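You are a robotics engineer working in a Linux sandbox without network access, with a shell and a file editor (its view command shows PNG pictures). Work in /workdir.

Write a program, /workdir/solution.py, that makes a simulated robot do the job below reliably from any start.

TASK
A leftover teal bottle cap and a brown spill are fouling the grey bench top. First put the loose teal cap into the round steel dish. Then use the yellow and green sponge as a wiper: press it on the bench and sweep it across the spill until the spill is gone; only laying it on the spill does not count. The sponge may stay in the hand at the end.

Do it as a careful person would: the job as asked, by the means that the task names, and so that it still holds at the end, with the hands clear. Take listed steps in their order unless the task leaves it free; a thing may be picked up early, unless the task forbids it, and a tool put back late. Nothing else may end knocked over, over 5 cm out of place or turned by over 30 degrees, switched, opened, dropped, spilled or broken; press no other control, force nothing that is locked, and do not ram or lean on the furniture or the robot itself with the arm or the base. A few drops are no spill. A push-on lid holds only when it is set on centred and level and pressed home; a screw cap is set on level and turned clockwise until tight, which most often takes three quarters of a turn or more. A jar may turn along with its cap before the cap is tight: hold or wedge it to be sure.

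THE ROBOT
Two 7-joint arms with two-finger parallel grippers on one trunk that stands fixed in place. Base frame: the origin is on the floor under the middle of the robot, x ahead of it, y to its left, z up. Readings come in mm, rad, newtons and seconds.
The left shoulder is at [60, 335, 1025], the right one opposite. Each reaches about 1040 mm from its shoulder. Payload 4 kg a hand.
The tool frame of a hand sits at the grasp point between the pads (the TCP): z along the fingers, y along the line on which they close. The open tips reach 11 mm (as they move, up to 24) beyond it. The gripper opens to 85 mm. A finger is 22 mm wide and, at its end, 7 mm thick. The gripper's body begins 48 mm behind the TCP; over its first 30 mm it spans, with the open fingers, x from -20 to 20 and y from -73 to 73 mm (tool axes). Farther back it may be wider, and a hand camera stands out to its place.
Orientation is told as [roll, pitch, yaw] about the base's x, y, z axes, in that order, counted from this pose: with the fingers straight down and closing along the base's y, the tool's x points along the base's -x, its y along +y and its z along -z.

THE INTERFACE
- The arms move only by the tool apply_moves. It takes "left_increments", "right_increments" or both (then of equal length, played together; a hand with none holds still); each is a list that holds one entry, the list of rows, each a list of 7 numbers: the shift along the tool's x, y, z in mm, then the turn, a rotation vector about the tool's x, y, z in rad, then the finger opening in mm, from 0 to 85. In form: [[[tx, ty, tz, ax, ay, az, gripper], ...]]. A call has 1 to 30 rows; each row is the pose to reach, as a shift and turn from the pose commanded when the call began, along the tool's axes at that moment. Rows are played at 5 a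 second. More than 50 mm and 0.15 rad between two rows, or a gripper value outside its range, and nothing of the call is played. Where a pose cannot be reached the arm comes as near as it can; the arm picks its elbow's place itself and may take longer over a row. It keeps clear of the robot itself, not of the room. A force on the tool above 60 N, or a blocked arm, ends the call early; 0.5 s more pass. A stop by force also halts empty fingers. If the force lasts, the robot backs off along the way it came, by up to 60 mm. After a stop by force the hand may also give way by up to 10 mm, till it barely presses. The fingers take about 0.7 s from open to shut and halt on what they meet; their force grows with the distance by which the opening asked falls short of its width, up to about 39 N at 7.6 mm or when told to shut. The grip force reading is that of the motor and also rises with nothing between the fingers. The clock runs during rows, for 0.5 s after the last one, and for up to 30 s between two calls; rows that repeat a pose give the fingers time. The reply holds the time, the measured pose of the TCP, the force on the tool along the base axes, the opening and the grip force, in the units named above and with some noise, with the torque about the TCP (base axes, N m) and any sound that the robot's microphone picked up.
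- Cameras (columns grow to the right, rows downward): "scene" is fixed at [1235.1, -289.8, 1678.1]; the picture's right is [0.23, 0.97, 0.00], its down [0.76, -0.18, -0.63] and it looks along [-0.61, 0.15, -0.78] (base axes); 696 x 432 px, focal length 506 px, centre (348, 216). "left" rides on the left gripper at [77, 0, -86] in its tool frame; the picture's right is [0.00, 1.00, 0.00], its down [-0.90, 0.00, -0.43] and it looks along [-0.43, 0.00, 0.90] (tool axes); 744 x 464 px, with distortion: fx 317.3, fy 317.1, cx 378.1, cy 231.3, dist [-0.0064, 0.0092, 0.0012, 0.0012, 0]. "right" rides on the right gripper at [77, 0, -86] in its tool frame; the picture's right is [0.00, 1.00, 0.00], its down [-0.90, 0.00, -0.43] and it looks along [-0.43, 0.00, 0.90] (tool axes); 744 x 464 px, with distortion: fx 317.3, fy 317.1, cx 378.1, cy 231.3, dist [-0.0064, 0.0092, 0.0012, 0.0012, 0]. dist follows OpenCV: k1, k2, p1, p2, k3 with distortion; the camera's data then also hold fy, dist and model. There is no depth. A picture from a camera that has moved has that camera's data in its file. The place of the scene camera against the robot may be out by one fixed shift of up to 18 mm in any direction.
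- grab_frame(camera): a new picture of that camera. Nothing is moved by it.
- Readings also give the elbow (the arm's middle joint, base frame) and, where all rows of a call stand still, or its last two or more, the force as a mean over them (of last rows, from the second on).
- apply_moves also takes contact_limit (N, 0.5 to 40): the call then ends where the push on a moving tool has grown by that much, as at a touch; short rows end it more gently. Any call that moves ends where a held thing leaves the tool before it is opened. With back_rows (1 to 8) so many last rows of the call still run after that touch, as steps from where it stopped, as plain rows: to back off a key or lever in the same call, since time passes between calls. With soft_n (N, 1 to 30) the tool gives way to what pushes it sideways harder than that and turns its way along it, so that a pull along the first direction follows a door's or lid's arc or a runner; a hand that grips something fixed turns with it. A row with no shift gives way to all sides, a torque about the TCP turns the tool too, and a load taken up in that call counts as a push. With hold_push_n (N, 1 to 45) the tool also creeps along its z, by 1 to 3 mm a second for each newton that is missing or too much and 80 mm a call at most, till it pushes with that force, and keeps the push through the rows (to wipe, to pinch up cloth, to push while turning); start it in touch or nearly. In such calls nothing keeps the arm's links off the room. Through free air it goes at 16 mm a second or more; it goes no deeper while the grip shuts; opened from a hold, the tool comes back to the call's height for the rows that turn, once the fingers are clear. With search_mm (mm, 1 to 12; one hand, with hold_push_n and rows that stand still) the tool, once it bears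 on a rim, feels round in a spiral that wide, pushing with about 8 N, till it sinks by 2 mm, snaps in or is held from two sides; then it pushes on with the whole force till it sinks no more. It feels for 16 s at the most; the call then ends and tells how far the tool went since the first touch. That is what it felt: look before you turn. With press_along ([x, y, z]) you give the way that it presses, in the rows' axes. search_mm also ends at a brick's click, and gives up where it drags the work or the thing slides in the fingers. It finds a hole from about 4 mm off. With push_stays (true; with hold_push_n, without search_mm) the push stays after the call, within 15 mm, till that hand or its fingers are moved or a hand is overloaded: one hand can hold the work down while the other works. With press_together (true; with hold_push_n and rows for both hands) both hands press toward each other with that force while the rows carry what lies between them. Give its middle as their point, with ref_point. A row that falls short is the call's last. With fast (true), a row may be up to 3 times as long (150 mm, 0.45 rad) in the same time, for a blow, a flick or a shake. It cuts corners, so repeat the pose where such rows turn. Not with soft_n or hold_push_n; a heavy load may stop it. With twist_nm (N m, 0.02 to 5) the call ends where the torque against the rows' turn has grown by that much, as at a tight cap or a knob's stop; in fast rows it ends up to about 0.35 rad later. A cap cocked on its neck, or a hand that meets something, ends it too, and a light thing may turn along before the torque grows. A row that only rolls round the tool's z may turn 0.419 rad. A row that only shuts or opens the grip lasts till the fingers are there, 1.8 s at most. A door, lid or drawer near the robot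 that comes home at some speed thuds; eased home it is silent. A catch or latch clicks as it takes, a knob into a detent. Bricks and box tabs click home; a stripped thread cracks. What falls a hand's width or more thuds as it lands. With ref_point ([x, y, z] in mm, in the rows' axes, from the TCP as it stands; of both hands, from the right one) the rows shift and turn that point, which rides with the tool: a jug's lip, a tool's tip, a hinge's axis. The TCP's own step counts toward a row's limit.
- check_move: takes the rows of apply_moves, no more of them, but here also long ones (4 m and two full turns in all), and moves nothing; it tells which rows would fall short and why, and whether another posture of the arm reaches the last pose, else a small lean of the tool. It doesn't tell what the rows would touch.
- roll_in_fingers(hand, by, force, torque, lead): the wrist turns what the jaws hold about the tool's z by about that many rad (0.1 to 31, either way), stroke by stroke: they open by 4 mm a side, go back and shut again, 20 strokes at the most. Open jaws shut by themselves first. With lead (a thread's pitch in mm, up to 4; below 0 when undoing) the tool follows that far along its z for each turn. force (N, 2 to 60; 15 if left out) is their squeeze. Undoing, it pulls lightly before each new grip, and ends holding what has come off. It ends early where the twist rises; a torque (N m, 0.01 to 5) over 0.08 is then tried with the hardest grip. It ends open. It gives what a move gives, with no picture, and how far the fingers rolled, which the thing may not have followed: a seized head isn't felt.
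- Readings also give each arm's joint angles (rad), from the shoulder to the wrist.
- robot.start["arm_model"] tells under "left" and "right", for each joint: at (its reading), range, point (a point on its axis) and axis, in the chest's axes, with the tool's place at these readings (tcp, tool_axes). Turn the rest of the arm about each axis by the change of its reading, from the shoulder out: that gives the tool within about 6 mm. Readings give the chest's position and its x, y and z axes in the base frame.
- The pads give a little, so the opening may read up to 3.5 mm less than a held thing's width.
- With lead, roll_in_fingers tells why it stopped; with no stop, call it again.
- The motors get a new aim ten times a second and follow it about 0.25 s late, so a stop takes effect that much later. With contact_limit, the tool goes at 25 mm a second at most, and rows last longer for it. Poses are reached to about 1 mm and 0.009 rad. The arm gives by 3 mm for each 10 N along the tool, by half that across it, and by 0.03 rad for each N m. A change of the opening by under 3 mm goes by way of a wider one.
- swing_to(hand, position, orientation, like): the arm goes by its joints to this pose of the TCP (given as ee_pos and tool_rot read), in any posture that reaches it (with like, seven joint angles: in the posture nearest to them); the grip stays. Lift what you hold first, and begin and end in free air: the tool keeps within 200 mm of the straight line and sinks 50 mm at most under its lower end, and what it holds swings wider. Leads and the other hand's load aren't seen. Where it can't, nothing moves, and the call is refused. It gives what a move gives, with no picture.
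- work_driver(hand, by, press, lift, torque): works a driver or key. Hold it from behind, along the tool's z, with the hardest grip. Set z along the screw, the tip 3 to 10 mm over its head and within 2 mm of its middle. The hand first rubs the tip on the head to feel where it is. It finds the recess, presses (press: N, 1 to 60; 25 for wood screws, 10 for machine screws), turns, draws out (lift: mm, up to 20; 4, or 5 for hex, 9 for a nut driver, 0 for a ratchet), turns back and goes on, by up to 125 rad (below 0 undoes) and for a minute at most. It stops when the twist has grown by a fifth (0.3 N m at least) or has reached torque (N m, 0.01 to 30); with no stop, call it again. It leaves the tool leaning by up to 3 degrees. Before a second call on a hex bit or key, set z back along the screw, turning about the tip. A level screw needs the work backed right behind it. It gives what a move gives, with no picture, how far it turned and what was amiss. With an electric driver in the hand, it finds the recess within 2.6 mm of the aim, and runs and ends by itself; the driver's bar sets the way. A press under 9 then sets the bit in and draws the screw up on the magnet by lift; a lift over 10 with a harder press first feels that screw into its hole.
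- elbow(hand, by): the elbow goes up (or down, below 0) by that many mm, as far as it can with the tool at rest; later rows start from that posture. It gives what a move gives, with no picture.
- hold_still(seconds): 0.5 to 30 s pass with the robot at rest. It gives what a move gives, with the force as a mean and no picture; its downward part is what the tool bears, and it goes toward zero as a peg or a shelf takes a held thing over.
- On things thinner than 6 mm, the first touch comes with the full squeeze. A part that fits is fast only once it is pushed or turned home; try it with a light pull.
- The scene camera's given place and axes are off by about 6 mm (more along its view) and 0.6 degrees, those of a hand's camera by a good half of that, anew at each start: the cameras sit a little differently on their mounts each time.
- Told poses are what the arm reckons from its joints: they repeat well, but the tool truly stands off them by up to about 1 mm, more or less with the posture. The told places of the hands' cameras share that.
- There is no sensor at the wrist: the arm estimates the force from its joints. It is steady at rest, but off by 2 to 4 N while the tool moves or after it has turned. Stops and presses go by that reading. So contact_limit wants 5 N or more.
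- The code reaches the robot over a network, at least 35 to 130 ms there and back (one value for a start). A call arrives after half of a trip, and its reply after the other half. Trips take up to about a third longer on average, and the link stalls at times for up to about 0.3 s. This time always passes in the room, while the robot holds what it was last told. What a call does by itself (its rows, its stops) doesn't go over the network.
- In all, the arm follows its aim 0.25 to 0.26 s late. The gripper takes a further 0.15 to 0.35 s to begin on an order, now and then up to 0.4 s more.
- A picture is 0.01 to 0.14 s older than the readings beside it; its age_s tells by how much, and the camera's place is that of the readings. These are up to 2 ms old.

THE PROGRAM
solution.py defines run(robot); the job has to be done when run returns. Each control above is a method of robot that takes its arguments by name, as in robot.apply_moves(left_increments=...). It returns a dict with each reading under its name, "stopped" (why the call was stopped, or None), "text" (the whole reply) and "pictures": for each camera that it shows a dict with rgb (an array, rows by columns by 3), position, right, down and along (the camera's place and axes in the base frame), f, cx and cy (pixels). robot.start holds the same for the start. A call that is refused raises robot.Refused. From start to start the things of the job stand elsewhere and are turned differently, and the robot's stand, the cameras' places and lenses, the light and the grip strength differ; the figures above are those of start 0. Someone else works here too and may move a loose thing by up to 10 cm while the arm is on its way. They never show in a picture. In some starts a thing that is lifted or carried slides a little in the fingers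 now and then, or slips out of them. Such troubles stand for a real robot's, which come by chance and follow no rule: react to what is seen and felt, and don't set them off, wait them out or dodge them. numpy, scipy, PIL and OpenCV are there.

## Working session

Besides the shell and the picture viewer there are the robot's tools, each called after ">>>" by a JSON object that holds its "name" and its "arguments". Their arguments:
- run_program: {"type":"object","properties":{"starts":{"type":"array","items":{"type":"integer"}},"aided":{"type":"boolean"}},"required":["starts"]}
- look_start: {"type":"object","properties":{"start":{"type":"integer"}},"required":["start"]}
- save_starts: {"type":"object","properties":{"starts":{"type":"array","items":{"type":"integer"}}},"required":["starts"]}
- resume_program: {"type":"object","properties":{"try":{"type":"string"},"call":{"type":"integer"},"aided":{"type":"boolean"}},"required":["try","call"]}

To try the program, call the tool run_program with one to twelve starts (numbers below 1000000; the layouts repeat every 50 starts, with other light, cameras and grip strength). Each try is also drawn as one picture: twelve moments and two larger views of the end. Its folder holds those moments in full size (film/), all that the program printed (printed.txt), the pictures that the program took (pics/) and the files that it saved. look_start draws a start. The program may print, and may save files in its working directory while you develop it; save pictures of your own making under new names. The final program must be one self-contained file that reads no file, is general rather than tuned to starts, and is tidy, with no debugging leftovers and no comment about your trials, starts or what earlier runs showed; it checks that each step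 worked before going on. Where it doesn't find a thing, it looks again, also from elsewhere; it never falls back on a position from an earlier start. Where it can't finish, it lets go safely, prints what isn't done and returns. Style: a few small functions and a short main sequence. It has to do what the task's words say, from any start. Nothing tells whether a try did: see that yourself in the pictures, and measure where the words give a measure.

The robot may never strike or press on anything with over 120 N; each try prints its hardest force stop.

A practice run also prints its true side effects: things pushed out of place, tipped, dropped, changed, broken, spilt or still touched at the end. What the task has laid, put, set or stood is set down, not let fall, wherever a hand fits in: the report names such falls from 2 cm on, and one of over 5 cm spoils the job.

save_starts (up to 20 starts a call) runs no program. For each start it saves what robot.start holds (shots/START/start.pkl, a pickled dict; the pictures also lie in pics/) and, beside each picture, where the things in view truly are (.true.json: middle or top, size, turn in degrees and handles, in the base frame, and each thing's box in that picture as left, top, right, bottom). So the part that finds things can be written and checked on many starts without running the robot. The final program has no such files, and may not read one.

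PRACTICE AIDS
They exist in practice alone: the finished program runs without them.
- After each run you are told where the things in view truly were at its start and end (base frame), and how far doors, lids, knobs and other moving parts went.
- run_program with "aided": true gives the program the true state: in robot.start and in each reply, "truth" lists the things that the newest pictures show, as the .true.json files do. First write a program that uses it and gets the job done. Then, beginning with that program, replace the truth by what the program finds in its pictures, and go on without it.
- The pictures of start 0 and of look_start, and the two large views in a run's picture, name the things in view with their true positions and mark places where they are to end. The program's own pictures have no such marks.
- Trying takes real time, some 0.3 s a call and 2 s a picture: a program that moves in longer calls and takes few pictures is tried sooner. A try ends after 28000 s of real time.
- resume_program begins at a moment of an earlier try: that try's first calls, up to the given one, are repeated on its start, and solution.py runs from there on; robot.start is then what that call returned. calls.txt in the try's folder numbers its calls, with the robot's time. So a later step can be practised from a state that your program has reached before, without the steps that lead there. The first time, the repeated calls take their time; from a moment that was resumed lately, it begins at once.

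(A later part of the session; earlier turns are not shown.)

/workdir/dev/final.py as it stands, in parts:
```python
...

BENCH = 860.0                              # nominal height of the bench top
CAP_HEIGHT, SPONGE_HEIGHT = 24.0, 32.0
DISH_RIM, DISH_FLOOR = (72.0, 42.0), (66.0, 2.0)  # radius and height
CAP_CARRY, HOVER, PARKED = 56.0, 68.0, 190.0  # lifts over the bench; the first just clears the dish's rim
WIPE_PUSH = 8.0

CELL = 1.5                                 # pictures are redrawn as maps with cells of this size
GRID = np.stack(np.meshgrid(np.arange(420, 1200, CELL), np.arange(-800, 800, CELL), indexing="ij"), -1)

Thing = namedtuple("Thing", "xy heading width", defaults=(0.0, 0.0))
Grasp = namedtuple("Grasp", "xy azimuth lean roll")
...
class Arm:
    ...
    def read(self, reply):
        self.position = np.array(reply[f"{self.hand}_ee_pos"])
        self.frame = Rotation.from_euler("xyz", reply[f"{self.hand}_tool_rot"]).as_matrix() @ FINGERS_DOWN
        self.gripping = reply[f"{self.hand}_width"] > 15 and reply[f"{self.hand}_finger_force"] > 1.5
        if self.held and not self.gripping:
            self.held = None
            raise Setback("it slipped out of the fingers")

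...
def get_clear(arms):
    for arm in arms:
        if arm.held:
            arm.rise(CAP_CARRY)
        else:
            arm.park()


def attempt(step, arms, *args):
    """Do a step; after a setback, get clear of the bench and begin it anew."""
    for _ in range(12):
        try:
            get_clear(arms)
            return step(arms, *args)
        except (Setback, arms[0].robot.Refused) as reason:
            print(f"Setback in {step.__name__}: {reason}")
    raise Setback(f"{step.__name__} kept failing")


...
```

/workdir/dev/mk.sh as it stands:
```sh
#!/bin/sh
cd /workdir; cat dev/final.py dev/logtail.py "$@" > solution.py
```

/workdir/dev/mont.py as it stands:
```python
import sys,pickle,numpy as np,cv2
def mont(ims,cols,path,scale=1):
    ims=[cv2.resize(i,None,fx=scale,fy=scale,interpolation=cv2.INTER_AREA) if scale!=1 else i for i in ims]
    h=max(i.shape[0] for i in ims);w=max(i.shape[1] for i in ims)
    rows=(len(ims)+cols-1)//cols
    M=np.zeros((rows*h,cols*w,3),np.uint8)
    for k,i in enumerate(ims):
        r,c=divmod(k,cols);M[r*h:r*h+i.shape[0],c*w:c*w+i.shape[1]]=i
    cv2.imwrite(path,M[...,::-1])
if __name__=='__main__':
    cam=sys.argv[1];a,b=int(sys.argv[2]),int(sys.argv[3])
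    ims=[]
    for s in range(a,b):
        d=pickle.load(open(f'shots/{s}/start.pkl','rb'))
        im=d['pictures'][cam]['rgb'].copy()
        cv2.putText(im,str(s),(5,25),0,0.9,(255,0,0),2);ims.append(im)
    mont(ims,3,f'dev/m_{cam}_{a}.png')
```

```bash
cd /workdir && cat dev/lg.sh; sh dev/lg.sh 013_start87 1 70; cat dev/logtail.py
```

```text
#!/bin/sh
# usage: lg.sh rundir from to
sed -e 's/ F\[[^]]*\]//' -e 's/ q\[[^]]*\]//' -e 's/; the commanded pose is now the measured one//' runs/$1/log.txt | awk '/^#[0-9]+ pic/ && NF==3 {printf "%s ", $0; next} {print}' | sed -n "${2:-1},${3:-999}p" | cut -c1-200
#1 t8.5 l [462.1, 335.3, 1077.9] az-0 tilt30 w85.1 f0.1  TRUE lid [810.0, 150.0, 872.0] 0 TRUE steel [742.0, -131.0, 881.0] 0 TRUE spong [820.0, 282.0, 876.0] 
#2 t16.3 r [462.7, -335.1, 1078.0] az0 tilt30 w85.1 f0.1 
#3 pic scene     find_dish ([730.5, -129.5], 0, 0)
#4 pic scene     find_cap ([807.8, 151.5], 0, 0)
#5 pic scene     find_cap ([807.7, 151.6], 0, 0)
#6 t21.5 r [761.0, 122.0, 956.7] az33 tilt36 w85.1 f0.0 
#7 pic right     find_cap ([809.2, 151.7], 0, 0)
#8 t23.2 r [800.7, 146.3, 920.3] az33 tilt36 w64.4 f0.0 
#9 t26.1 r [802.1, 146.0, 880.9] az33 tilt37 w64.4 f0.2 ['cont'] TOUCH
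#10 t27.0 r [801.5, 146.3, 888.4] az33 tilt36 w64.4 f0.1 
#11 t28.8 r [801.8, 146.1, 889.1] az33 tilt36 w39.1 f28.8  TRUE lid [809.0, 151.0, 872.0] 0
#12 t30.1 r [801.3, 146.4, 943.1] az33 tilt36 w0.0 f10.6  TRUE lid [818.0, 169.0, 872.0] 0
>>> Setback in put_cap_in_dish: it slipped out of the fingers
#13 t30.9 r [801.4, 145.8, 942.0] az33 tilt36 w0.0 f22.3  STOP stopped in row 1 (right hand): the held thing left the tool
>>> Setback in put_cap_in_dish: stopped in row 1 (right hand): the held thing left the tool
#14 t31.9 r [800.3, 146.6, 957.4] az33 tilt36 w0.0 f21.9 
#15 t34.0 r [801.0, 146.1, 957.5] az33 tilt36 w85.1 f0.1 
#16 t38.4 r [462.6, -334.9, 1079.8] az-0 tilt30 w85.1 f0.0 
#17 pic scene     find_dish ([730.5, -129.5], 0, 0)
#18 pic scene     find_cap ([815.8, 171.0], 0, 0)
#19 pic scene     find_cap ([815.7, 171.0], 0, 0)
#20 t44.0 r [766.0, 140.6, 956.0] az34 tilt39 w85.1 f0.0 
#21 pic right     find_cap ([816.8, 170.9], 0, 0)
#22 t46.0 r [808.2, 164.0, 920.8] az33 tilt39 w64.4 f0.0 
#23 t48.9 r [809.5, 165.1, 880.6] az34 tilt39 w64.4 f0.5 ['cont'] TOUCH
#24 t50.0 r [808.8, 165.1, 888.4] az34 tilt39 w64.4 f0.1 
#25 t51.8 r [808.8, 165.2, 888.3] az34 tilt39 w39.6 f28.9  TRUE lid [817.0, 171.0, 872.0] 0
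#26 t54.6 r [809.6, 164.0, 944.8] az34 tilt39 w0.0 f23.6  STOP stopped in row 3 (right hand): the held thing left the tool TRUE lid [800.0, 158.0, 872.0] 0
>>> Setback in put_cap_in_dish: it slipped out of the fingers
#27 t55.4 r [809.6, 164.0, 944.3] az34 tilt39 w0.0 f23.8  STOP stopped in row 1 (right hand): the held thing left the tool
>>> Setback in put_cap_in_dish: stopped in row 1 (right hand): the held thing left the tool
#28 t56.2 r [808.9, 164.6, 956.3] az34 tilt39 w0.0 f23.5 
#29 t59.1 r [809.3, 164.3, 955.1] az34 tilt39 w85.1 f0.1 
#30 t63.4 r [461.8, -334.8, 1079.2] az0 tilt30 w85.1 f0.0 
#31 pic scene     find_dish ([730.5, -129.5], 0, 0)
#32 pic scene     find_cap ([797.2, 159.4], 0, 0)
#33 pic scene     find_cap ([797.3, 159.4], 0, 0)
#34 t68.8 r [751.2, 126.8, 953.6] az34 tilt34 w85.1 f0.1 
#35 pic right     find_cap ([799.0, 159.5], 0, 0)
#36 t70.5 r [791.6, 155.3, 920.7] az34 tilt35 w63.9 f0.1 
#37 t73.4 r [793.0, 154.0, 880.9] az34 tilt36 w63.9 f0.4 ['cont'] TOUCH
#38 t74.2 r [792.6, 153.7, 889.4] az34 tilt36 w63.9 f0.1 
#39 t75.9 r [792.3, 153.8, 888.6] az34 tilt35 w39.1 f29.1  TRUE lid [799.0, 159.0, 872.0] 0
#40 t77.3 r [791.5, 154.9, 943.2] az34 tilt35 w3.7 f2.3  TRUE lid [816.0, 170.0, 872.0] 0
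>>> Setback in put_cap_in_dish: it slipped out of the fingers
#41 t78.1 r [792.8, 154.0, 945.5] az34 tilt36 w0.0 f23.2  STOP stopped in row 1 (right hand): the held thing left the tool
>>> Setback in put_cap_in_dish: stopped in row 1 (right hand): the held thing left the tool
#42 t78.9 r [792.2, 153.8, 955.6] az34 tilt35 w0.0 f23.7 
#43 t81.1 r [792.2, 154.4, 956.8] az34 tilt35 w85.1 f0.0 
#44 t85.4 r [461.7, -335.2, 1077.6] az-0 tilt30 w85.1 f0.0 
#45 pic scene     find_dish ([730.5, -129.5], 0, 0)
#46 pic scene     find_cap ([813.3, 172.0], 0, 0)
#47 pic scene     find_cap ([813.4, 172.0], 0, 0)
#48 t91.6 r [767.3, 140.1, 954.5] az34 tilt39 w85.1 f0.1 
#49 pic right     find_cap ([814.7, 172.2], 0, 0)
#50 t94.0 r [806.4, 165.9, 918.7] az34 tilt39 w63.9 f0.1 
#51 t96.9 r [807.1, 166.3, 880.6] az34 tilt39 w63.9 f0.0 ['cont'] TOUCH
#52 t97.6 r [805.7, 166.2, 887.7] az34 tilt39 w63.9 f0.0 
#53 t100.2 r [805.7, 166.7, 888.3] az34 tilt39 w38.9 f28.5  TRUE lid [814.0, 172.0, 872.0] 0
#54 t101.5 r [805.6, 166.8, 944.2] az34 tilt39 w39.1 f28.2  TRUE lid [814.0, 173.0, 928.0] 3
#55 t104.2 r [683.4, -144.9, 944.6] az17 tilt39 w39.1 f28.3  TRUE lid [694.0, -142.0, 929.0] 3
#56 pic right     find_dish ([744.0, -128.0], 0, 0)
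#57 t105.7 r [695.3, -141.8, 942.9] az17 tilt39 w39.1 f27.8  TRUE lid [706.0, -139.0, 927.0] 3
#58 pic right     find_dish ([744.0, -128.0], 0, 0)
#59 t107.7 r [734.7, -131.2, 943.9] az17 tilt39 w39.1 f27.8  TRUE lid [745.0, -128.0, 928.0] 3
#60 t110.5 r [734.7, -130.6, 902.8] az17 tilt39 w39.1 f28.6 ['cont'] TOUCH TRUE lid [745.0, -128.0, 887.0] 3
#61 t112.1 r [734.5, -130.8, 902.3] az17 tilt39 w62.1 f0.0  TRUE lid [744.0, -128.0, 886.0] 0
#62 t113.3 r [734.1, -131.2, 955.9] az17 tilt39 w62.1 f0.1 
#63 t114.4 r [698.1, -141.7, 956.5] az17 tilt30 w62.1 f0.1 
#64 pic right     find_dish ([742.5, -129.5], 0, 0)


import builtins
def _log(*a):
    with open('log.txt', 'a') as f: builtins.print(*a, file=f)
def print(*a):
    builtins.print(*a); _log('>>>', *a)
class _Log:
    def __init__(s, r): s.r = r; s.start = r.start; s.Refused = r.Refused; s.n = 0; s.last = {}
    def __getattr__(s, name):
        def call(**kw):
            rep = getattr(s.r, name)(**kw); s.n += 1
            h = kw.get('hand') or next((k[:-11] for k in kw if k.endswith('_increments')), None)
            o = f"#{s.n} "
            if h:
                R = Rotation.from_euler('xyz', rep[h + '_tool_rot']).as_matrix() @ FINGERS_DOWN
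                o += f"t{rep['time']} {h[0]} {rep[h+'_ee_pos']} az{np.degrees(np.arctan2(R[1,0],R[0,0])):.0f} tilt{np.degrees(np.arccos(-R[2,2])):.0f} F{rep[h+'_ft_force']} w{rep[h+'_width']} f{rep[h+'_finger_force']} q{np.round(rep[h+'_joint angles'],1).tolist()} {[k[:4] for k in kw if k in ('contact_limit','hold_push_n')] or ''}"
                st = rep['stopped']
                if st: o += ' TOUCH' if 'as much as was asked' in st else ' STOP ' + st
                for l in rep['text'].split('\n'):
                    if not l.startswith(('left', 'right', 'time', 'chest', 'stopped')): o += ' || ' + l
            else: o += 'pic ' + kw.get('camera', '')
            for t in rep.get('truth', []):
                if t['name'] in ('lid', 'sponge', 'steel parts dish') and s.last.get(t['name']) != t['centre']:
                    s.last[t['name']] = t['centre']; o += f" TRUE {t['name'][:5]} {t['centre']} {t.get('tilt','')}"
            _log(o); return rep
        return call
def _wrap(fn):
    def w(*a):
        r = fn(*a); _log('   ', fn.__name__, None if r is None else (np.round(r.xy, 1).tolist(), round(np.degrees(r.heading)) % 180, round(r.width))); return r
    w.__name__ = fn.__name__; return w
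find_cap, find_dish, find_sponge, find_spill = map(_wrap, (find_cap, find_dish, find_sponge, find_spill))
_run = run
def run(robot): _run(_Log(robot))
```

```bash
cd /workdir && cp dev/final.py dev/final_v3.py && python - <<'EOF'
p='dev/final.py'
s=open(p).read()
s=s.replace("    for _ in range(12):\n        try:\n            get_clear(arms)","    for _ in range(ATTEMPTS):\n        try:\n            get_clear(arms)")
old=s[s.index("BENCH = 860.0"):s.index("CELL = 1.5")]
new='''BENCH = 860.0                              # nominal height of the bench top
CAP_HEIGHT, SPONGE_HEIGHT = 24.0, 32.0
DISH_RIM = (72.0, 42.0)                    # radius and height
DISH_FLOOR = (66.0, 2.0)
CAP_CARRY = 56.0                           # the lift over the bench that just clears the dish's rim
HOVER, PARKED = 68.0, 190.0                # lifts for looking and for waiting
WIPE_PUSH = 8.0
ATTEMPTS = 20

'''
s=s.replace(old,new)
open(p,'w').write(s)
EOF
diff dev/final_v3.py dev/final.py; awk 'length>120{print FILENAME": "FNR}' dev/final.py; python -m pyflakes dev/final.py 2>&1 | head; python -c "import ast;ast.parse(open('dev/final.py').read())"; cp dev/final.py solution.py; wc -l solution.py; grep -n "open(\|truth\|pickle" solution.py
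```

```text
25,26c25,28
< DISH_RIM, DISH_FLOOR = (72.0, 42.0), (66.0, 2.0)  # radius and height
< CAP_CARRY, HOVER, PARKED = 56.0, 68.0, 190.0  # lifts over the bench; the first just clears the dish's rim
---
> DISH_RIM = (72.0, 42.0)                    # radius and height
> DISH_FLOOR = (66.0, 2.0)
> CAP_CARRY = 56.0                           # the lift over the bench that just clears the dish's rim
> HOVER, PARKED = 68.0, 190.0                # lifts for looking and for waiting
27a30
> ATTEMPTS = 20
484c487
<     for _ in range(12):
---
>     for _ in range(ATTEMPTS):
python3.13: No module named pyflakes
520 solution.py
```

>>> {"name": "run_program", "arguments": {"starts": [52,54,55,57,58,59,61,65,66,68,71,73]}}

```text
start 52: the program ran to its end; ended at 97 s after 56 calls; force stops 0; side effects: none; picture: runs/014_start52/film.png
truly, at the start (base frame, mm): lid middle [810.0, 100.0, 872.0], turned -90.0 degrees; steel parts dish middle [701.0, -260.0, 881.0], turned -132.0 degrees; sponge middle [655.0, 111.0, 876.0]
truly, at the end (base frame, mm): lid middle [699.0, -259.0, 886.0], turned -114.0 degrees; steel parts dish middle [701.0, -260.0, 881.0], turned -132.0 degrees; sponge middle [694.0, 131.0, 935.0]; antistatic brush middle [950.0, 180.0, 889.0], turned -10.0 degrees; left bench drawer middle [712.0, 270.0, 693.0], slid to 0.0 (shut 0.0, open 220.0); middle bench drawer middle [712.0, -110.0, 693.0], slid to 0.0 (shut 0.0, open 220.0); bench scale tare button middle [904.0, -205.0, 879.0], slid to -0.0 (shut 0.0, open 2.0); bench scale middle [990.0, -150.0, 869.0], turned -90.0 degrees
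truly, parts that move: middle bench drawer slides from 0 (shut) to 220 (open) mm: 0 at the start, 0 to 0 on the way, 0 at the end; left bench drawer slides from 0 (shut) to 220 (open) mm: 0 at the start, 0 to 0 on the way, 0 at the end; bench scale tare button slides from 0 (shut) to 2 (open) mm: -0 at the start, -0 to -0 on the way, -0 at the end; tester power switch turns from 0 (shut) to 90 (open) degrees: 0 at the start, 0 to 0 on the way, 0 at the end; green test button slides from 0 (shut) to 4 (open) mm: -0 at the start, -0 to -0 on the way, -0 at the end; tester lid turns from 0 (shut) to 100 (open) degrees: 0 at the start, 0 to 0 on the way, 0 at the end
Done: the cap lies in the dish and the spill is gone.

start 54: the program ran to its end; ended at 100 s after 56 calls; force stops 0; side effects: none; picture: runs/014_start54/film.png
truly, at the start (base frame, mm): lid middle [860.0, 50.0, 872.0], turned -90.0 degrees; steel parts dish middle [716.0, -204.0, 881.0], turned -2.0 degrees; sponge middle [687.0, 249.0, 876.0]
truly, at the end (base frame, mm): lid middle [719.0, -203.0, 886.0], turned -104.0 degrees; steel parts dish middle [716.0, -204.0, 881.0], turned -2.0 degrees; sponge middle [750.0, 87.0, 935.0]; antistatic brush middle [1000.0, 130.0, 889.0], turned -10.0 degrees; left bench drawer middle [762.0, 220.0, 693.0], slid to 0.0 (shut 0.0, open 220.0); route card middle [1000.0, -15.0, 860.0], turned -87.0 degrees; middle bench drawer middle [762.0, -160.0, 693.0], slid to 0.0 (shut 0.0, open 220.0); cross screwdriver middle [970.0, 420.0, 875.0], turned -80.0 degrees; bench scale middle [1040.0, -200.0, 869.0], turned -90.0 degrees; bolt middle [1060.0, 375.0, 869.0], turned -90.0 degrees
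truly, parts that move: left bench drawer slides from 0 (shut) to 220 (open) mm: 0 at the start, 0 to 0 on the way, 0 at the end; middle bench drawer slides from 0 (shut) to 220 (open) mm: 0 at the start, 0 to 0 on the way, 0 at the end
Done: the cap lies in the dish and the spill is gone.

start 55: the program ran to its end; ended at 96 s after 48 calls; force stops 0; side effects: none; picture: runs/014_start55/film.png
truly, at the start (base frame, mm): lid middle [860.0, 100.0, 872.0], turned -90.0 degrees; steel parts dish middle [718.0, -317.0, 881.0], turned -93.0 degrees; sponge middle [697.0, 279.0, 876.0]
truly, at the end (base frame, mm): lid middle [718.0, -317.0, 886.0], turned -117.0 degrees; steel parts dish middle [718.0, -317.0, 881.0], turned -93.0 degrees; sponge middle [740.0, 132.0, 934.0]; antistatic brush middle [1000.0, 180.0, 889.0], turned -10.0 degrees; left bench drawer middle [762.0, 270.0, 693.0], slid to 0.0 (shut 0.0, open 220.0); route card middle [1000.0, 35.0, 860.0], turned -87.0 degrees; middle bench drawer middle [762.0, -110.0, 693.0], slid to 0.0 (shut 0.0, open 220.0); cross screwdriver middle [970.0, 470.0, 875.0], turned -80.0 degrees; bench scale middle [1040.0, -150.0, 869.0], turned -90.0 degrees; bench cleaner bottle middle [1134.0, 292.0, 984.0], turned -20.0 degrees; bolt middle [1060.0, 425.0, 869.0], turned -90.0 degrees
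truly, parts that move: middle bench drawer slides from 0 (shut) to 220 (open) mm: 0 at the start, 0 to 0 on the way, 0 at the end; left bench drawer slides from 0 (shut) to 220 (open) mm: 0 at the start, 0 to 0 on the way, 0 at the end
Done: the cap lies in the dish and the spill is gone.

start 57: the program ran to its end; ended at 97 s after 48 calls; force stops 0; side effects: none; picture: runs/014_start57/film.png
truly, at the start (base frame, mm): lid middle [810.0, 150.0, 872.0], turned -90.0 degrees; steel parts dish middle [755.0, -166.0, 881.0], turned 87.0 degrees; sponge middle [820.0, 284.0, 876.0]
truly, at the end (base frame, mm): lid middle [756.0, -165.0, 886.0], turned -110.0 degrees; steel parts dish middle [755.0, -166.0, 881.0], turned 87.0 degrees; sponge middle [690.0, 181.0, 932.0]; antistatic brush middle [950.0, 230.0, 889.0], turned -10.0 degrees; left bench drawer middle [712.0, 320.0, 693.0], slid to 0.0 (shut 0.0, open 220.0); route card middle [950.0, 85.0, 860.0], turned -87.0 degrees; middle bench drawer middle [712.0, -60.0, 693.0], slid to 0.0 (shut 0.0, open 220.0); bench scale tare button middle [904.0, -155.0, 879.0], slid to -0.0 (shut 0.0, open 2.0); bench scale middle [990.0, -100.0, 869.0], turned -90.0 degrees
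truly, parts that move: bench scale tare button slides from 0 (shut) to 2 (open) mm: -0 at the start, -0 to -0 on the way, -0 at the end; middle bench drawer slides from 0 (shut) to 220 (open) mm: 0 at the start, 0 to 0 on the way, 0 at the end; left bench drawer slides from 0 (shut) to 220 (open) mm: 0 at the start, 0 to 0 on the way, 0 at the end; tester power switch turns from 0 (shut) to 90 (open) degrees: 0 at the start, 0 to 0 on the way, 0 at the end; green test button slides from 0 (shut) to 4 (open) mm: -0 at the start, -0 to -0 on the way, -0 at the end; tester lid turns from 0 (shut) to 100 (open) degrees: 0 at the start, 0 to 0 on the way, 0 at the end
Done: the cap lies in the dish and the spill is gone.

start 58: the program ran to its end; ended at 104 s after 55 calls; force stops 0; side effects: none; picture: runs/014_start58/film.png
truly, at the start (base frame, mm): lid middle [860.0, 50.0, 872.0], turned -90.0 degrees; steel parts dish middle [791.0, -324.0, 881.0], turned -29.0 degrees; sponge middle [727.0, 425.0, 876.0]
truly, at the end (base frame, mm): lid middle [791.0, -327.0, 886.0], turned -115.0 degrees; steel parts dish middle [791.0, -324.0, 881.0], turned -29.0 degrees; sponge middle [752.0, 84.0, 936.0]; antistatic brush middle [1000.0, 130.0, 889.0], turned -10.0 degrees; route card middle [1000.0, -15.0, 860.0], turned -87.0 degrees; left bench drawer middle [762.0, 220.0, 693.0], slid to 0.0 (shut 0.0, open 220.0); middle bench drawer middle [762.0, -160.0, 693.0], slid to 0.0 (shut 0.0, open 220.0); bench cleaner bottle middle [1123.0, 190.0, 984.0], turned 112.0 degrees; cross screwdriver middle [970.0, 420.0, 875.0], turned -80.0 degrees; bench scale middle [1040.0, -200.0, 869.0], turned -90.0 degrees; bolt middle [1060.0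, 375.0, 869.0], turned -90.0 degrees
truly, parts that move: bench scale tare button slides from 0 (shut) to 2 (open) mm: -0 at the start, -0 to -0 on the way, -0 at the end; middle bench drawer slides from 0 (shut) to 220 (open) mm: 0 at the start, 0 to 0 on the way, 0 at the end; left bench drawer slides from 0 (shut) to 220 (open) mm: 0 at the start, 0 to 0 on the way, 0 at the end; tester power switch turns from 0 (shut) to 90 (open) degrees: 0 at the start, 0 to 0 on the way, 0 at the end; green test button slides from 0 (shut) to 4 (open) mm: -0 at the start, -0 to -0 on the way, -0 at the end; sprung test probes slides from 0 (shut) to 5 (open) mm: -0 at the start, -0 to -0 on the way, -0 at the end; tester lid turns from 0 (shut) to 100 (open) degrees: 0 at the start, 0 to 0 on the way, 0 at the end
Done: the cap lies in the dish and the spill is gone.

start 59: the program ran to its end; ended at 126 s after 72 calls; force stops 0; side effects: none; picture: runs/014_start59/film.png
truly, at the start (base frame, mm): lid middle [810.0, 100.0, 872.0], turned -90.0 degrees; steel parts dish middle [698.0, -374.0, 881.0], turned -174.0 degrees; sponge middle [746.0, 326.0, 876.0]
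truly, at the end (base frame, mm): lid middle [697.0, -378.0, 886.0], turned -77.0 degrees; steel parts dish middle [698.0, -374.0, 881.0], turned -174.0 degrees; sponge middle [699.0, 135.0, 936.0]; antistatic brush middle [950.0, 180.0, 889.0], turned -10.0 degrees; left bench drawer middle [712.0, 270.0, 693.0], slid to 0.0 (shut 0.0, open 220.0); route card middle [950.0, 35.0, 860.0], turned -87.0 degrees; middle bench drawer middle [712.0, -110.0, 693.0], slid to 0.0 (shut 0.0, open 220.0); bench scale tare button middle [904.0, -205.0, 879.0], slid to -0.0 (shut 0.0, open 2.0); cross screwdriver middle [920.0, 470.0, 875.0], turned -80.0 degrees; bench scale middle [990.0, -150.0, 869.0], turned -90.0 degrees; bolt middle [1010.0, 425.0, 869.0], turned -90.0 degrees
truly, parts that move: left bench drawer slides from 0 (shut) to 220 (open) mm: 0 at the start, 0 to 0 on the way, 0 at the end; bench scale tare button slides from 0 (shut) to 2 (open) mm: -0 at the start, -0 to -0 on the way, -0 at the end; middle bench drawer slides from 0 (shut) to 220 (open) mm: 0 at the start, 0 to 0 on the way, 0 at the end; tester power switch turns from 0 (shut) to 90 (open) degrees: 0 at the start, 0 to 0 on the way, 0 at the end; tester lid turns from 0 (shut) to 100 (open) degrees: 0 at the start, 0 to 0 on the way, 0 at the end
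Setback in put_cap_in_dish: it slipped out of the fingers
Setback in put_cap_in_dish: stopped in row 1 (right hand): the held thing left the tool; the commanded pose is now the measured one
Done: the cap lies in the dish and the spill is gone.

start 61: the program ran to its end; ended at 97 s after 56 calls; force stops 0; side effects: none; picture: runs/014_start61/film.png
truly, at the start (base frame, mm): lid middle [810.0, 100.0, 872.0], turned -90.0 degrees; steel parts dish middle [682.0, -263.0, 881.0], turned 118.0 degrees; sponge middle [681.0, 336.0, 876.0]
truly, at the end (base frame, mm): lid middle [686.0, -263.0, 886.0], turned -113.0 degrees; steel parts dish middle [682.0, -263.0, 881.0], turned 118.0 degrees; sponge middle [696.0, 131.0, 936.0]; antistatic brush middle [950.0, 180.0, 889.0], turned -10.0 degrees; route card middle [950.0, 35.0, 860.0], turned -87.0 degrees; left bench drawer middle [712.0, 270.0, 693.0], slid to 0.0 (shut 0.0, open 220.0); middle bench drawer middle [712.0, -110.0, 693.0], slid to 0.0 (shut 0.0, open 220.0); bench scale tare button middle [904.0, -205.0, 879.0], slid to -0.0 (shut 0.0, open 2.0); bench scale middle [990.0, -150.0, 869.0], turned -90.0 degrees
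truly, parts that move: bench scale tare button slides from 0 (shut) to 2 (open) mm: -0 at the start, -0 to -0 on the way, -0 at the end; middle bench drawer slides from 0 (shut) to 220 (open) mm: 0 at the start, 0 to 0 on the way, 0 at the end; left bench drawer slides from 0 (shut) to 220 (open) mm: 0 at the start, 0 to 0 on the way, 0 at the end; tester power switch turns from 0 (shut) to 90 (open) degrees: 0 at the start, 0 to 0 on the way, 0 at the end; green test button slides from 0 (shut) to 4 (open) mm: -0 at the start, -0 to -0 on the way, -0 at the end; tester lid turns from 0 (shut) to 100 (open) degrees: 0 at the start, 0 to 0 on the way, 0 at the end
Done: the cap lies in the dish and the spill is gone.

start 65: the program ran to its end; ended at 115 s after 62 calls; force stops 0; side effects: none; picture: runs/014_start65/film.png
truly, at the start (base frame, mm): lid middle [810.0, 150.0, 872.0], turned -90.0 degrees; steel parts dish middle [683.0, -191.0, 881.0], turned -174.0 degrees; sponge middle [719.0, 482.0, 876.0]
truly, at the end (base frame, mm): lid middle [685.0, -194.0, 886.0], turned -112.0 degrees; steel parts dish middle [683.0, -191.0, 881.0], turned -174.0 degrees; sponge middle [691.0, 177.0, 936.0]; antistatic brush middle [950.0, 230.0, 889.0], turned -10.0 degrees; left bench drawer middle [712.0, 320.0, 693.0], slid to 0.0 (shut 0.0, open 220.0); route card middle [950.0, 85.0, 860.0], turned -87.0 degrees; middle bench drawer middle [712.0, -60.0, 693.0], slid to 0.0 (shut 0.0, open 220.0); bench scale tare button middle [904.0, -155.0, 879.0], slid to -0.0 (shut 0.0, open 2.0); bench scale middle [990.0, -100.0, 869.0], turned -90.0 degrees; cross screwdriver middle [920.0, 520.0, 875.0], turned -80.0 degrees
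truly, parts that move: bench scale tare button slides from 0 (shut) to 2 (open) mm: -0 at the start, -0 to -0 on the way, -0 at the end; middle bench drawer slides from 0 (shut) to 220 (open) mm: 0 at the start, 0 to 0 on the way, 0 at the end; left bench drawer slides from 0 (shut) to 220 (open) mm: 0 at the start, 0 to 0 on the way, 0 at the end; tester power switch turns from 0 (shut) to 90 (open) degrees: 0 at the start, 0 to 0 on the way, 0 at the end
Setback in put_cap_in_dish: it slipped out of the fingers
Done: the cap lies in the dish and the spill is gone.

start 66: the program ran to its end; ended at 96 s after 56 calls; force stops 0; side effects: none; picture: runs/014_start66/film.png
truly, at the start (base frame, mm): lid middle [810.0, 50.0, 872.0], turned -90.0 degrees; steel parts dish middle [735.0, -496.0, 881.0], turned 132.0 degrees; sponge middle [644.0, 37.0, 876.0]
truly, at the end (base frame, mm): lid middle [733.0, -499.0, 886.0], turned -134.0 degrees; steel parts dish middle [735.0, -496.0, 881.0], turned 132.0 degrees; sponge middle [705.0, 88.0, 933.0]; antistatic brush middle [950.0, 130.0, 889.0], turned -10.0 degrees; route card middle [950.0, -15.0, 860.0], turned -87.0 degrees; left bench drawer middle [712.0, 220.0, 693.0], slid to 0.0 (shut 0.0, open 220.0); middle bench drawer middle [712.0, -160.0, 693.0], slid to 0.0 (shut 0.0, open 220.0); bench scale tare button middle [904.0, -255.0, 879.0], slid to -0.0 (shut 0.0, open 2.0); bench scale middle [990.0, -200.0, 869.0], turned -90.0 degrees
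truly, parts that move: bench scale tare button slides from 0 (shut) to 2 (open) mm: -0 at the start, -0 to -0 on the way, -0 at the end; middle bench drawer slides from 0 (shut) to 220 (open) mm: 0 at the start, 0 to 0 on the way, 0 at the end; left bench drawer slides from 0 (shut) to 220 (open) mm: 0 at the start, 0 to 0 on the way, 0 at the end; tester power switch turns from 0 (shut) to 90 (open) degrees: 0 at the start, 0 to 0 on the way, 0 at the end; green test button slides from 0 (shut) to 4 (open) mm: -0 at the start, -0 to -0 on the way, -0 at the end; sprung test probes slides from 0 (shut) to 5 (open) mm: -0 at the start, -0 to -0 on the way, -0 at the end; tester lid turns from 0 (shut) to 100 (open) degrees: 0 at the start, 0 to 0 on the way, 0 at the end
Done: the cap lies in the dish and the spill is gone.

start 68: the program ran to its end; ended at 110 s after 57 calls; force stops 0; side effects: none; picture: runs/014_start68/film.png
truly, at the start (base frame, mm): lid middle [810.0, 50.0, 872.0], turned -90.0 degrees; steel parts dish middle [709.0, -417.0, 881.0], turned -105.0 degrees; sponge middle [653.0, 173.0, 876.0]
truly, at the end (base frame, mm): lid middle [705.0, -418.0, 886.0], turned -128.0 degrees; steel parts dish middle [709.0, -417.0, 881.0], turned -105.0 degrees; sponge middle [707.0, 82.0, 936.0]; antistatic brush middle [950.0, 130.0, 889.0], turned -10.0 degrees; route card middle [950.0, -15.0, 860.0], turned -87.0 degrees; left bench drawer middle [712.0, 220.0, 693.0], slid to 0.0 (shut 0.0, open 220.0); middle bench drawer middle [712.0, -160.0, 693.0], slid to 0.0 (shut 0.0, open 220.0); bench scale tare button middle [904.0, -255.0, 879.0], slid to -0.0 (shut 0.0, open 2.0); cross screwdriver middle [920.0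, 420.0, 875.0], turned -80.0 degrees; bench scale middle [990.0, -200.0, 869.0], turned -90.0 degrees; bench cleaner bottle middle [1115.0, 192.0, 984.0], turned -19.0 degrees; bolt middle [1010.0, 375.0, 869.0], turned -90.0 degrees
truly, parts that move: left bench drawer slides from 0 (shut) to 220 (open) mm: 0 at the start, 0 to 0 on the way, 0 at the end; middle bench drawer slides from 0 (shut) to 220 (open) mm: 0 at the start, 0 to 0 on the way, 0 at the end; bench scale tare button slides from 0 (shut) to 2 (open) mm: -0 at the start, -0 to -0 on the way, -0 at the end; tester power switch turns from 0 (shut) to 90 (open) degrees: 0 at the start, 0 to 0 on the way, 0 at the end
Done: the cap lies in the dish and the spill is gone.

start 71: the program ran to its end; ended at 99 s after 56 calls; force stops 0; side effects: none; picture: runs/014_start71/film.png
truly, at the start (base frame, mm): lid middle [810.0, 100.0, 872.0], turned -90.0 degrees; steel parts dish middle [748.0, -334.0, 881.0], turned 14.0 degrees; sponge middle [712.0, 228.0, 876.0]
truly, at the end (base frame, mm): lid middle [750.0, -333.0, 886.0], turned -119.0 degrees; steel parts dish middle [748.0, -334.0, 881.0], turned 14.0 degrees; sponge middle [697.0, 134.0, 936.0]; antistatic brush middle [950.0, 180.0, 889.0], turned -10.0 degrees; left bench drawer middle [712.0, 270.0, 693.0], slid to 0.0 (shut 0.0, open 220.0); route card middle [950.0, 35.0, 860.0], turned -87.0 degrees; middle bench drawer middle [712.0, -110.0, 693.0], slid to 0.0 (shut 0.0, open 220.0); bench scale tare button middle [904.0, -205.0, 879.0], slid to -0.0 (shut 0.0, open 2.0); cross screwdriver middle [920.0, 470.0, 875.0], turned -80.0 degrees; bench scale middle [990.0, -150.0, 869.0], turned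 -90.0 degrees; bolt middle [1010.0, 425.0, 869.0], turned -90.0 degrees
truly, parts that move: left bench drawer slides from 0 (shut) to 220 (open) mm: 0 at the start, 0 to 0 on the way, 0 at the end; middle bench drawer slides from 0 (shut) to 220 (open) mm: 0 at the start, 0 to 0 on the way, 0 at the end; bench scale tare button slides from 0 (shut) to 2 (open) mm: -0 at the start, -0 to -0 on the way, -0 at the end; tester power switch turns from 0 (shut) to 90 (open) degrees: 0 at the start, 0 to 0 on the way, 0 at the end
Done: the cap lies in the dish and the spill is gone.

start 73: the program ran to its end; ended at 99 s after 56 calls; force stops 0; side effects: none; picture: runs/014_start73/film.png
truly, at the start (base frame, mm): lid middle [760.0, 150.0, 872.0], turned -90.0 degrees; steel parts dish middle [695.0, -347.0, 881.0], turned -122.0 degrees; sponge middle [762.0, 276.0, 876.0]
truly, at the end (base frame, mm): lid middle [698.0, -344.0, 886.0], turned -125.0 degrees; steel parts dish middle [695.0, -347.0, 881.0], turned -122.0 degrees; sponge middle [643.0, 180.0, 934.0]; antistatic brush middle [900.0, 230.0, 889.0], turned -10.0 degrees; left bench drawer middle [662.0, 320.0, 693.0], slid to 0.0 (shut 0.0, open 220.0); route card middle [900.0, 85.0, 860.0], turned -87.0 degrees; middle bench drawer middle [662.0, -60.0, 693.0], slid to 0.0 (shut 0.0, open 220.0); bench scale tare button middle [854.0, -155.0, 879.0], slid to -0.0 (shut 0.0, open 2.0); bench scale middle [940.0, -100.0, 869.0], turned -90.0 degrees
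truly, parts that move: left bench drawer slides from 0 (shut) to 220 (open) mm: 0 at the start, 0 to 0 on the way, 0 at the end; bench scale tare button slides from 0 (shut) to 2 (open) mm: -0 at the start, -0 to -0 on the way, -0 at the end; middle bench drawer slides from 0 (shut) to 220 (open) mm: 0 at the start, 0 to 0 on the way, 0 at the end; tester power switch turns from 0 (shut) to 90 (open) degrees: 0 at the start, 0 to 0 on the way, 0 at the end; green test button slides from 0 (shut) to 4 (open) mm: -0 at the start, -0 to -0 on the way, -0 at the end; sprung test probes slides from 0 (shut) to 5 (open) mm: -0 at the start, -0 to -0 on the way, -0 at the end; tester lid turns from 0 (shut) to 100 (open) degrees: 0 at the start, 0 to 0 on the way, 0 at the end
Done: the cap lies in the dish and the spill is gone.
```

```bash
cd /workdir && cat dev/ends.py; python dev/ends.py 014 && echo ok; ls runs/014_start58 runs/014_start58/film runs/014_start58/pics
```

```text
import sys,glob; sys.path.insert(0,'dev')
import cv2,numpy as np
from mont import mont
ims=[]
for d in sorted(glob.glob(f'runs/{sys.argv[1]}_*')):
    sc=sorted(glob.glob(d+'/pics/*_scene.png')); hd=sorted(f for f in glob.glob(d+'/pics/*.png') if 'scene' not in f)
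    a=cv2.imread(sc[0])[200:,60:640,::-1]; b=cv2.imread(sc[-1])[200:,60:640,::-1]
    c=cv2.resize(cv2.imread(hd[-1])[...,::-1],(372,232))
    im=np.hstack([a,b,c]); cv2.putText(im,d.split('start')[1],(5,25),0,0.9,(255,0,0),2); ims.append(im)
mont(ims,1,'dev/t.png',float(sys.argv[2]) if len(sys.argv)>2 else 0.8)
ok
runs/014_start58:
calls.txt
film
film.png
pics
printed.txt
solution.py

runs/014_start58/film:
00_0s.png
01_16s.png
02_17s.png
03_24s.png
04_37s.png
05_49s.png
06_60s.png
07_66s.png
08_78s.png
09_93s.png
10_103s.png
11_104s.png

runs/014_start58/pics:
000_left.json
000_left.png
000_right.json
000_right.png
000_scene.json
000_scene.png
005_scene.json
005_scene.png
006_scene.json
006_scene.png
007_scene.json
007_scene.png
009_right.json
009_right.png
011_right.json
011_right.png
020_right.json
020_right.png
028_right.json
028_right.png
029_right.json
029_right.png
033_scene.json
033_scene.png
035_left.json
035_left.png
038_left.json
038_left.png
039_left.json
039_left.png
043_scene.json
043_scene.png
045_left.json
045_left.png
048_left.json
048_left.png
067_left.json
067_left.png
070_left.json
070_left.png
071_scene.json
071_scene.png
```

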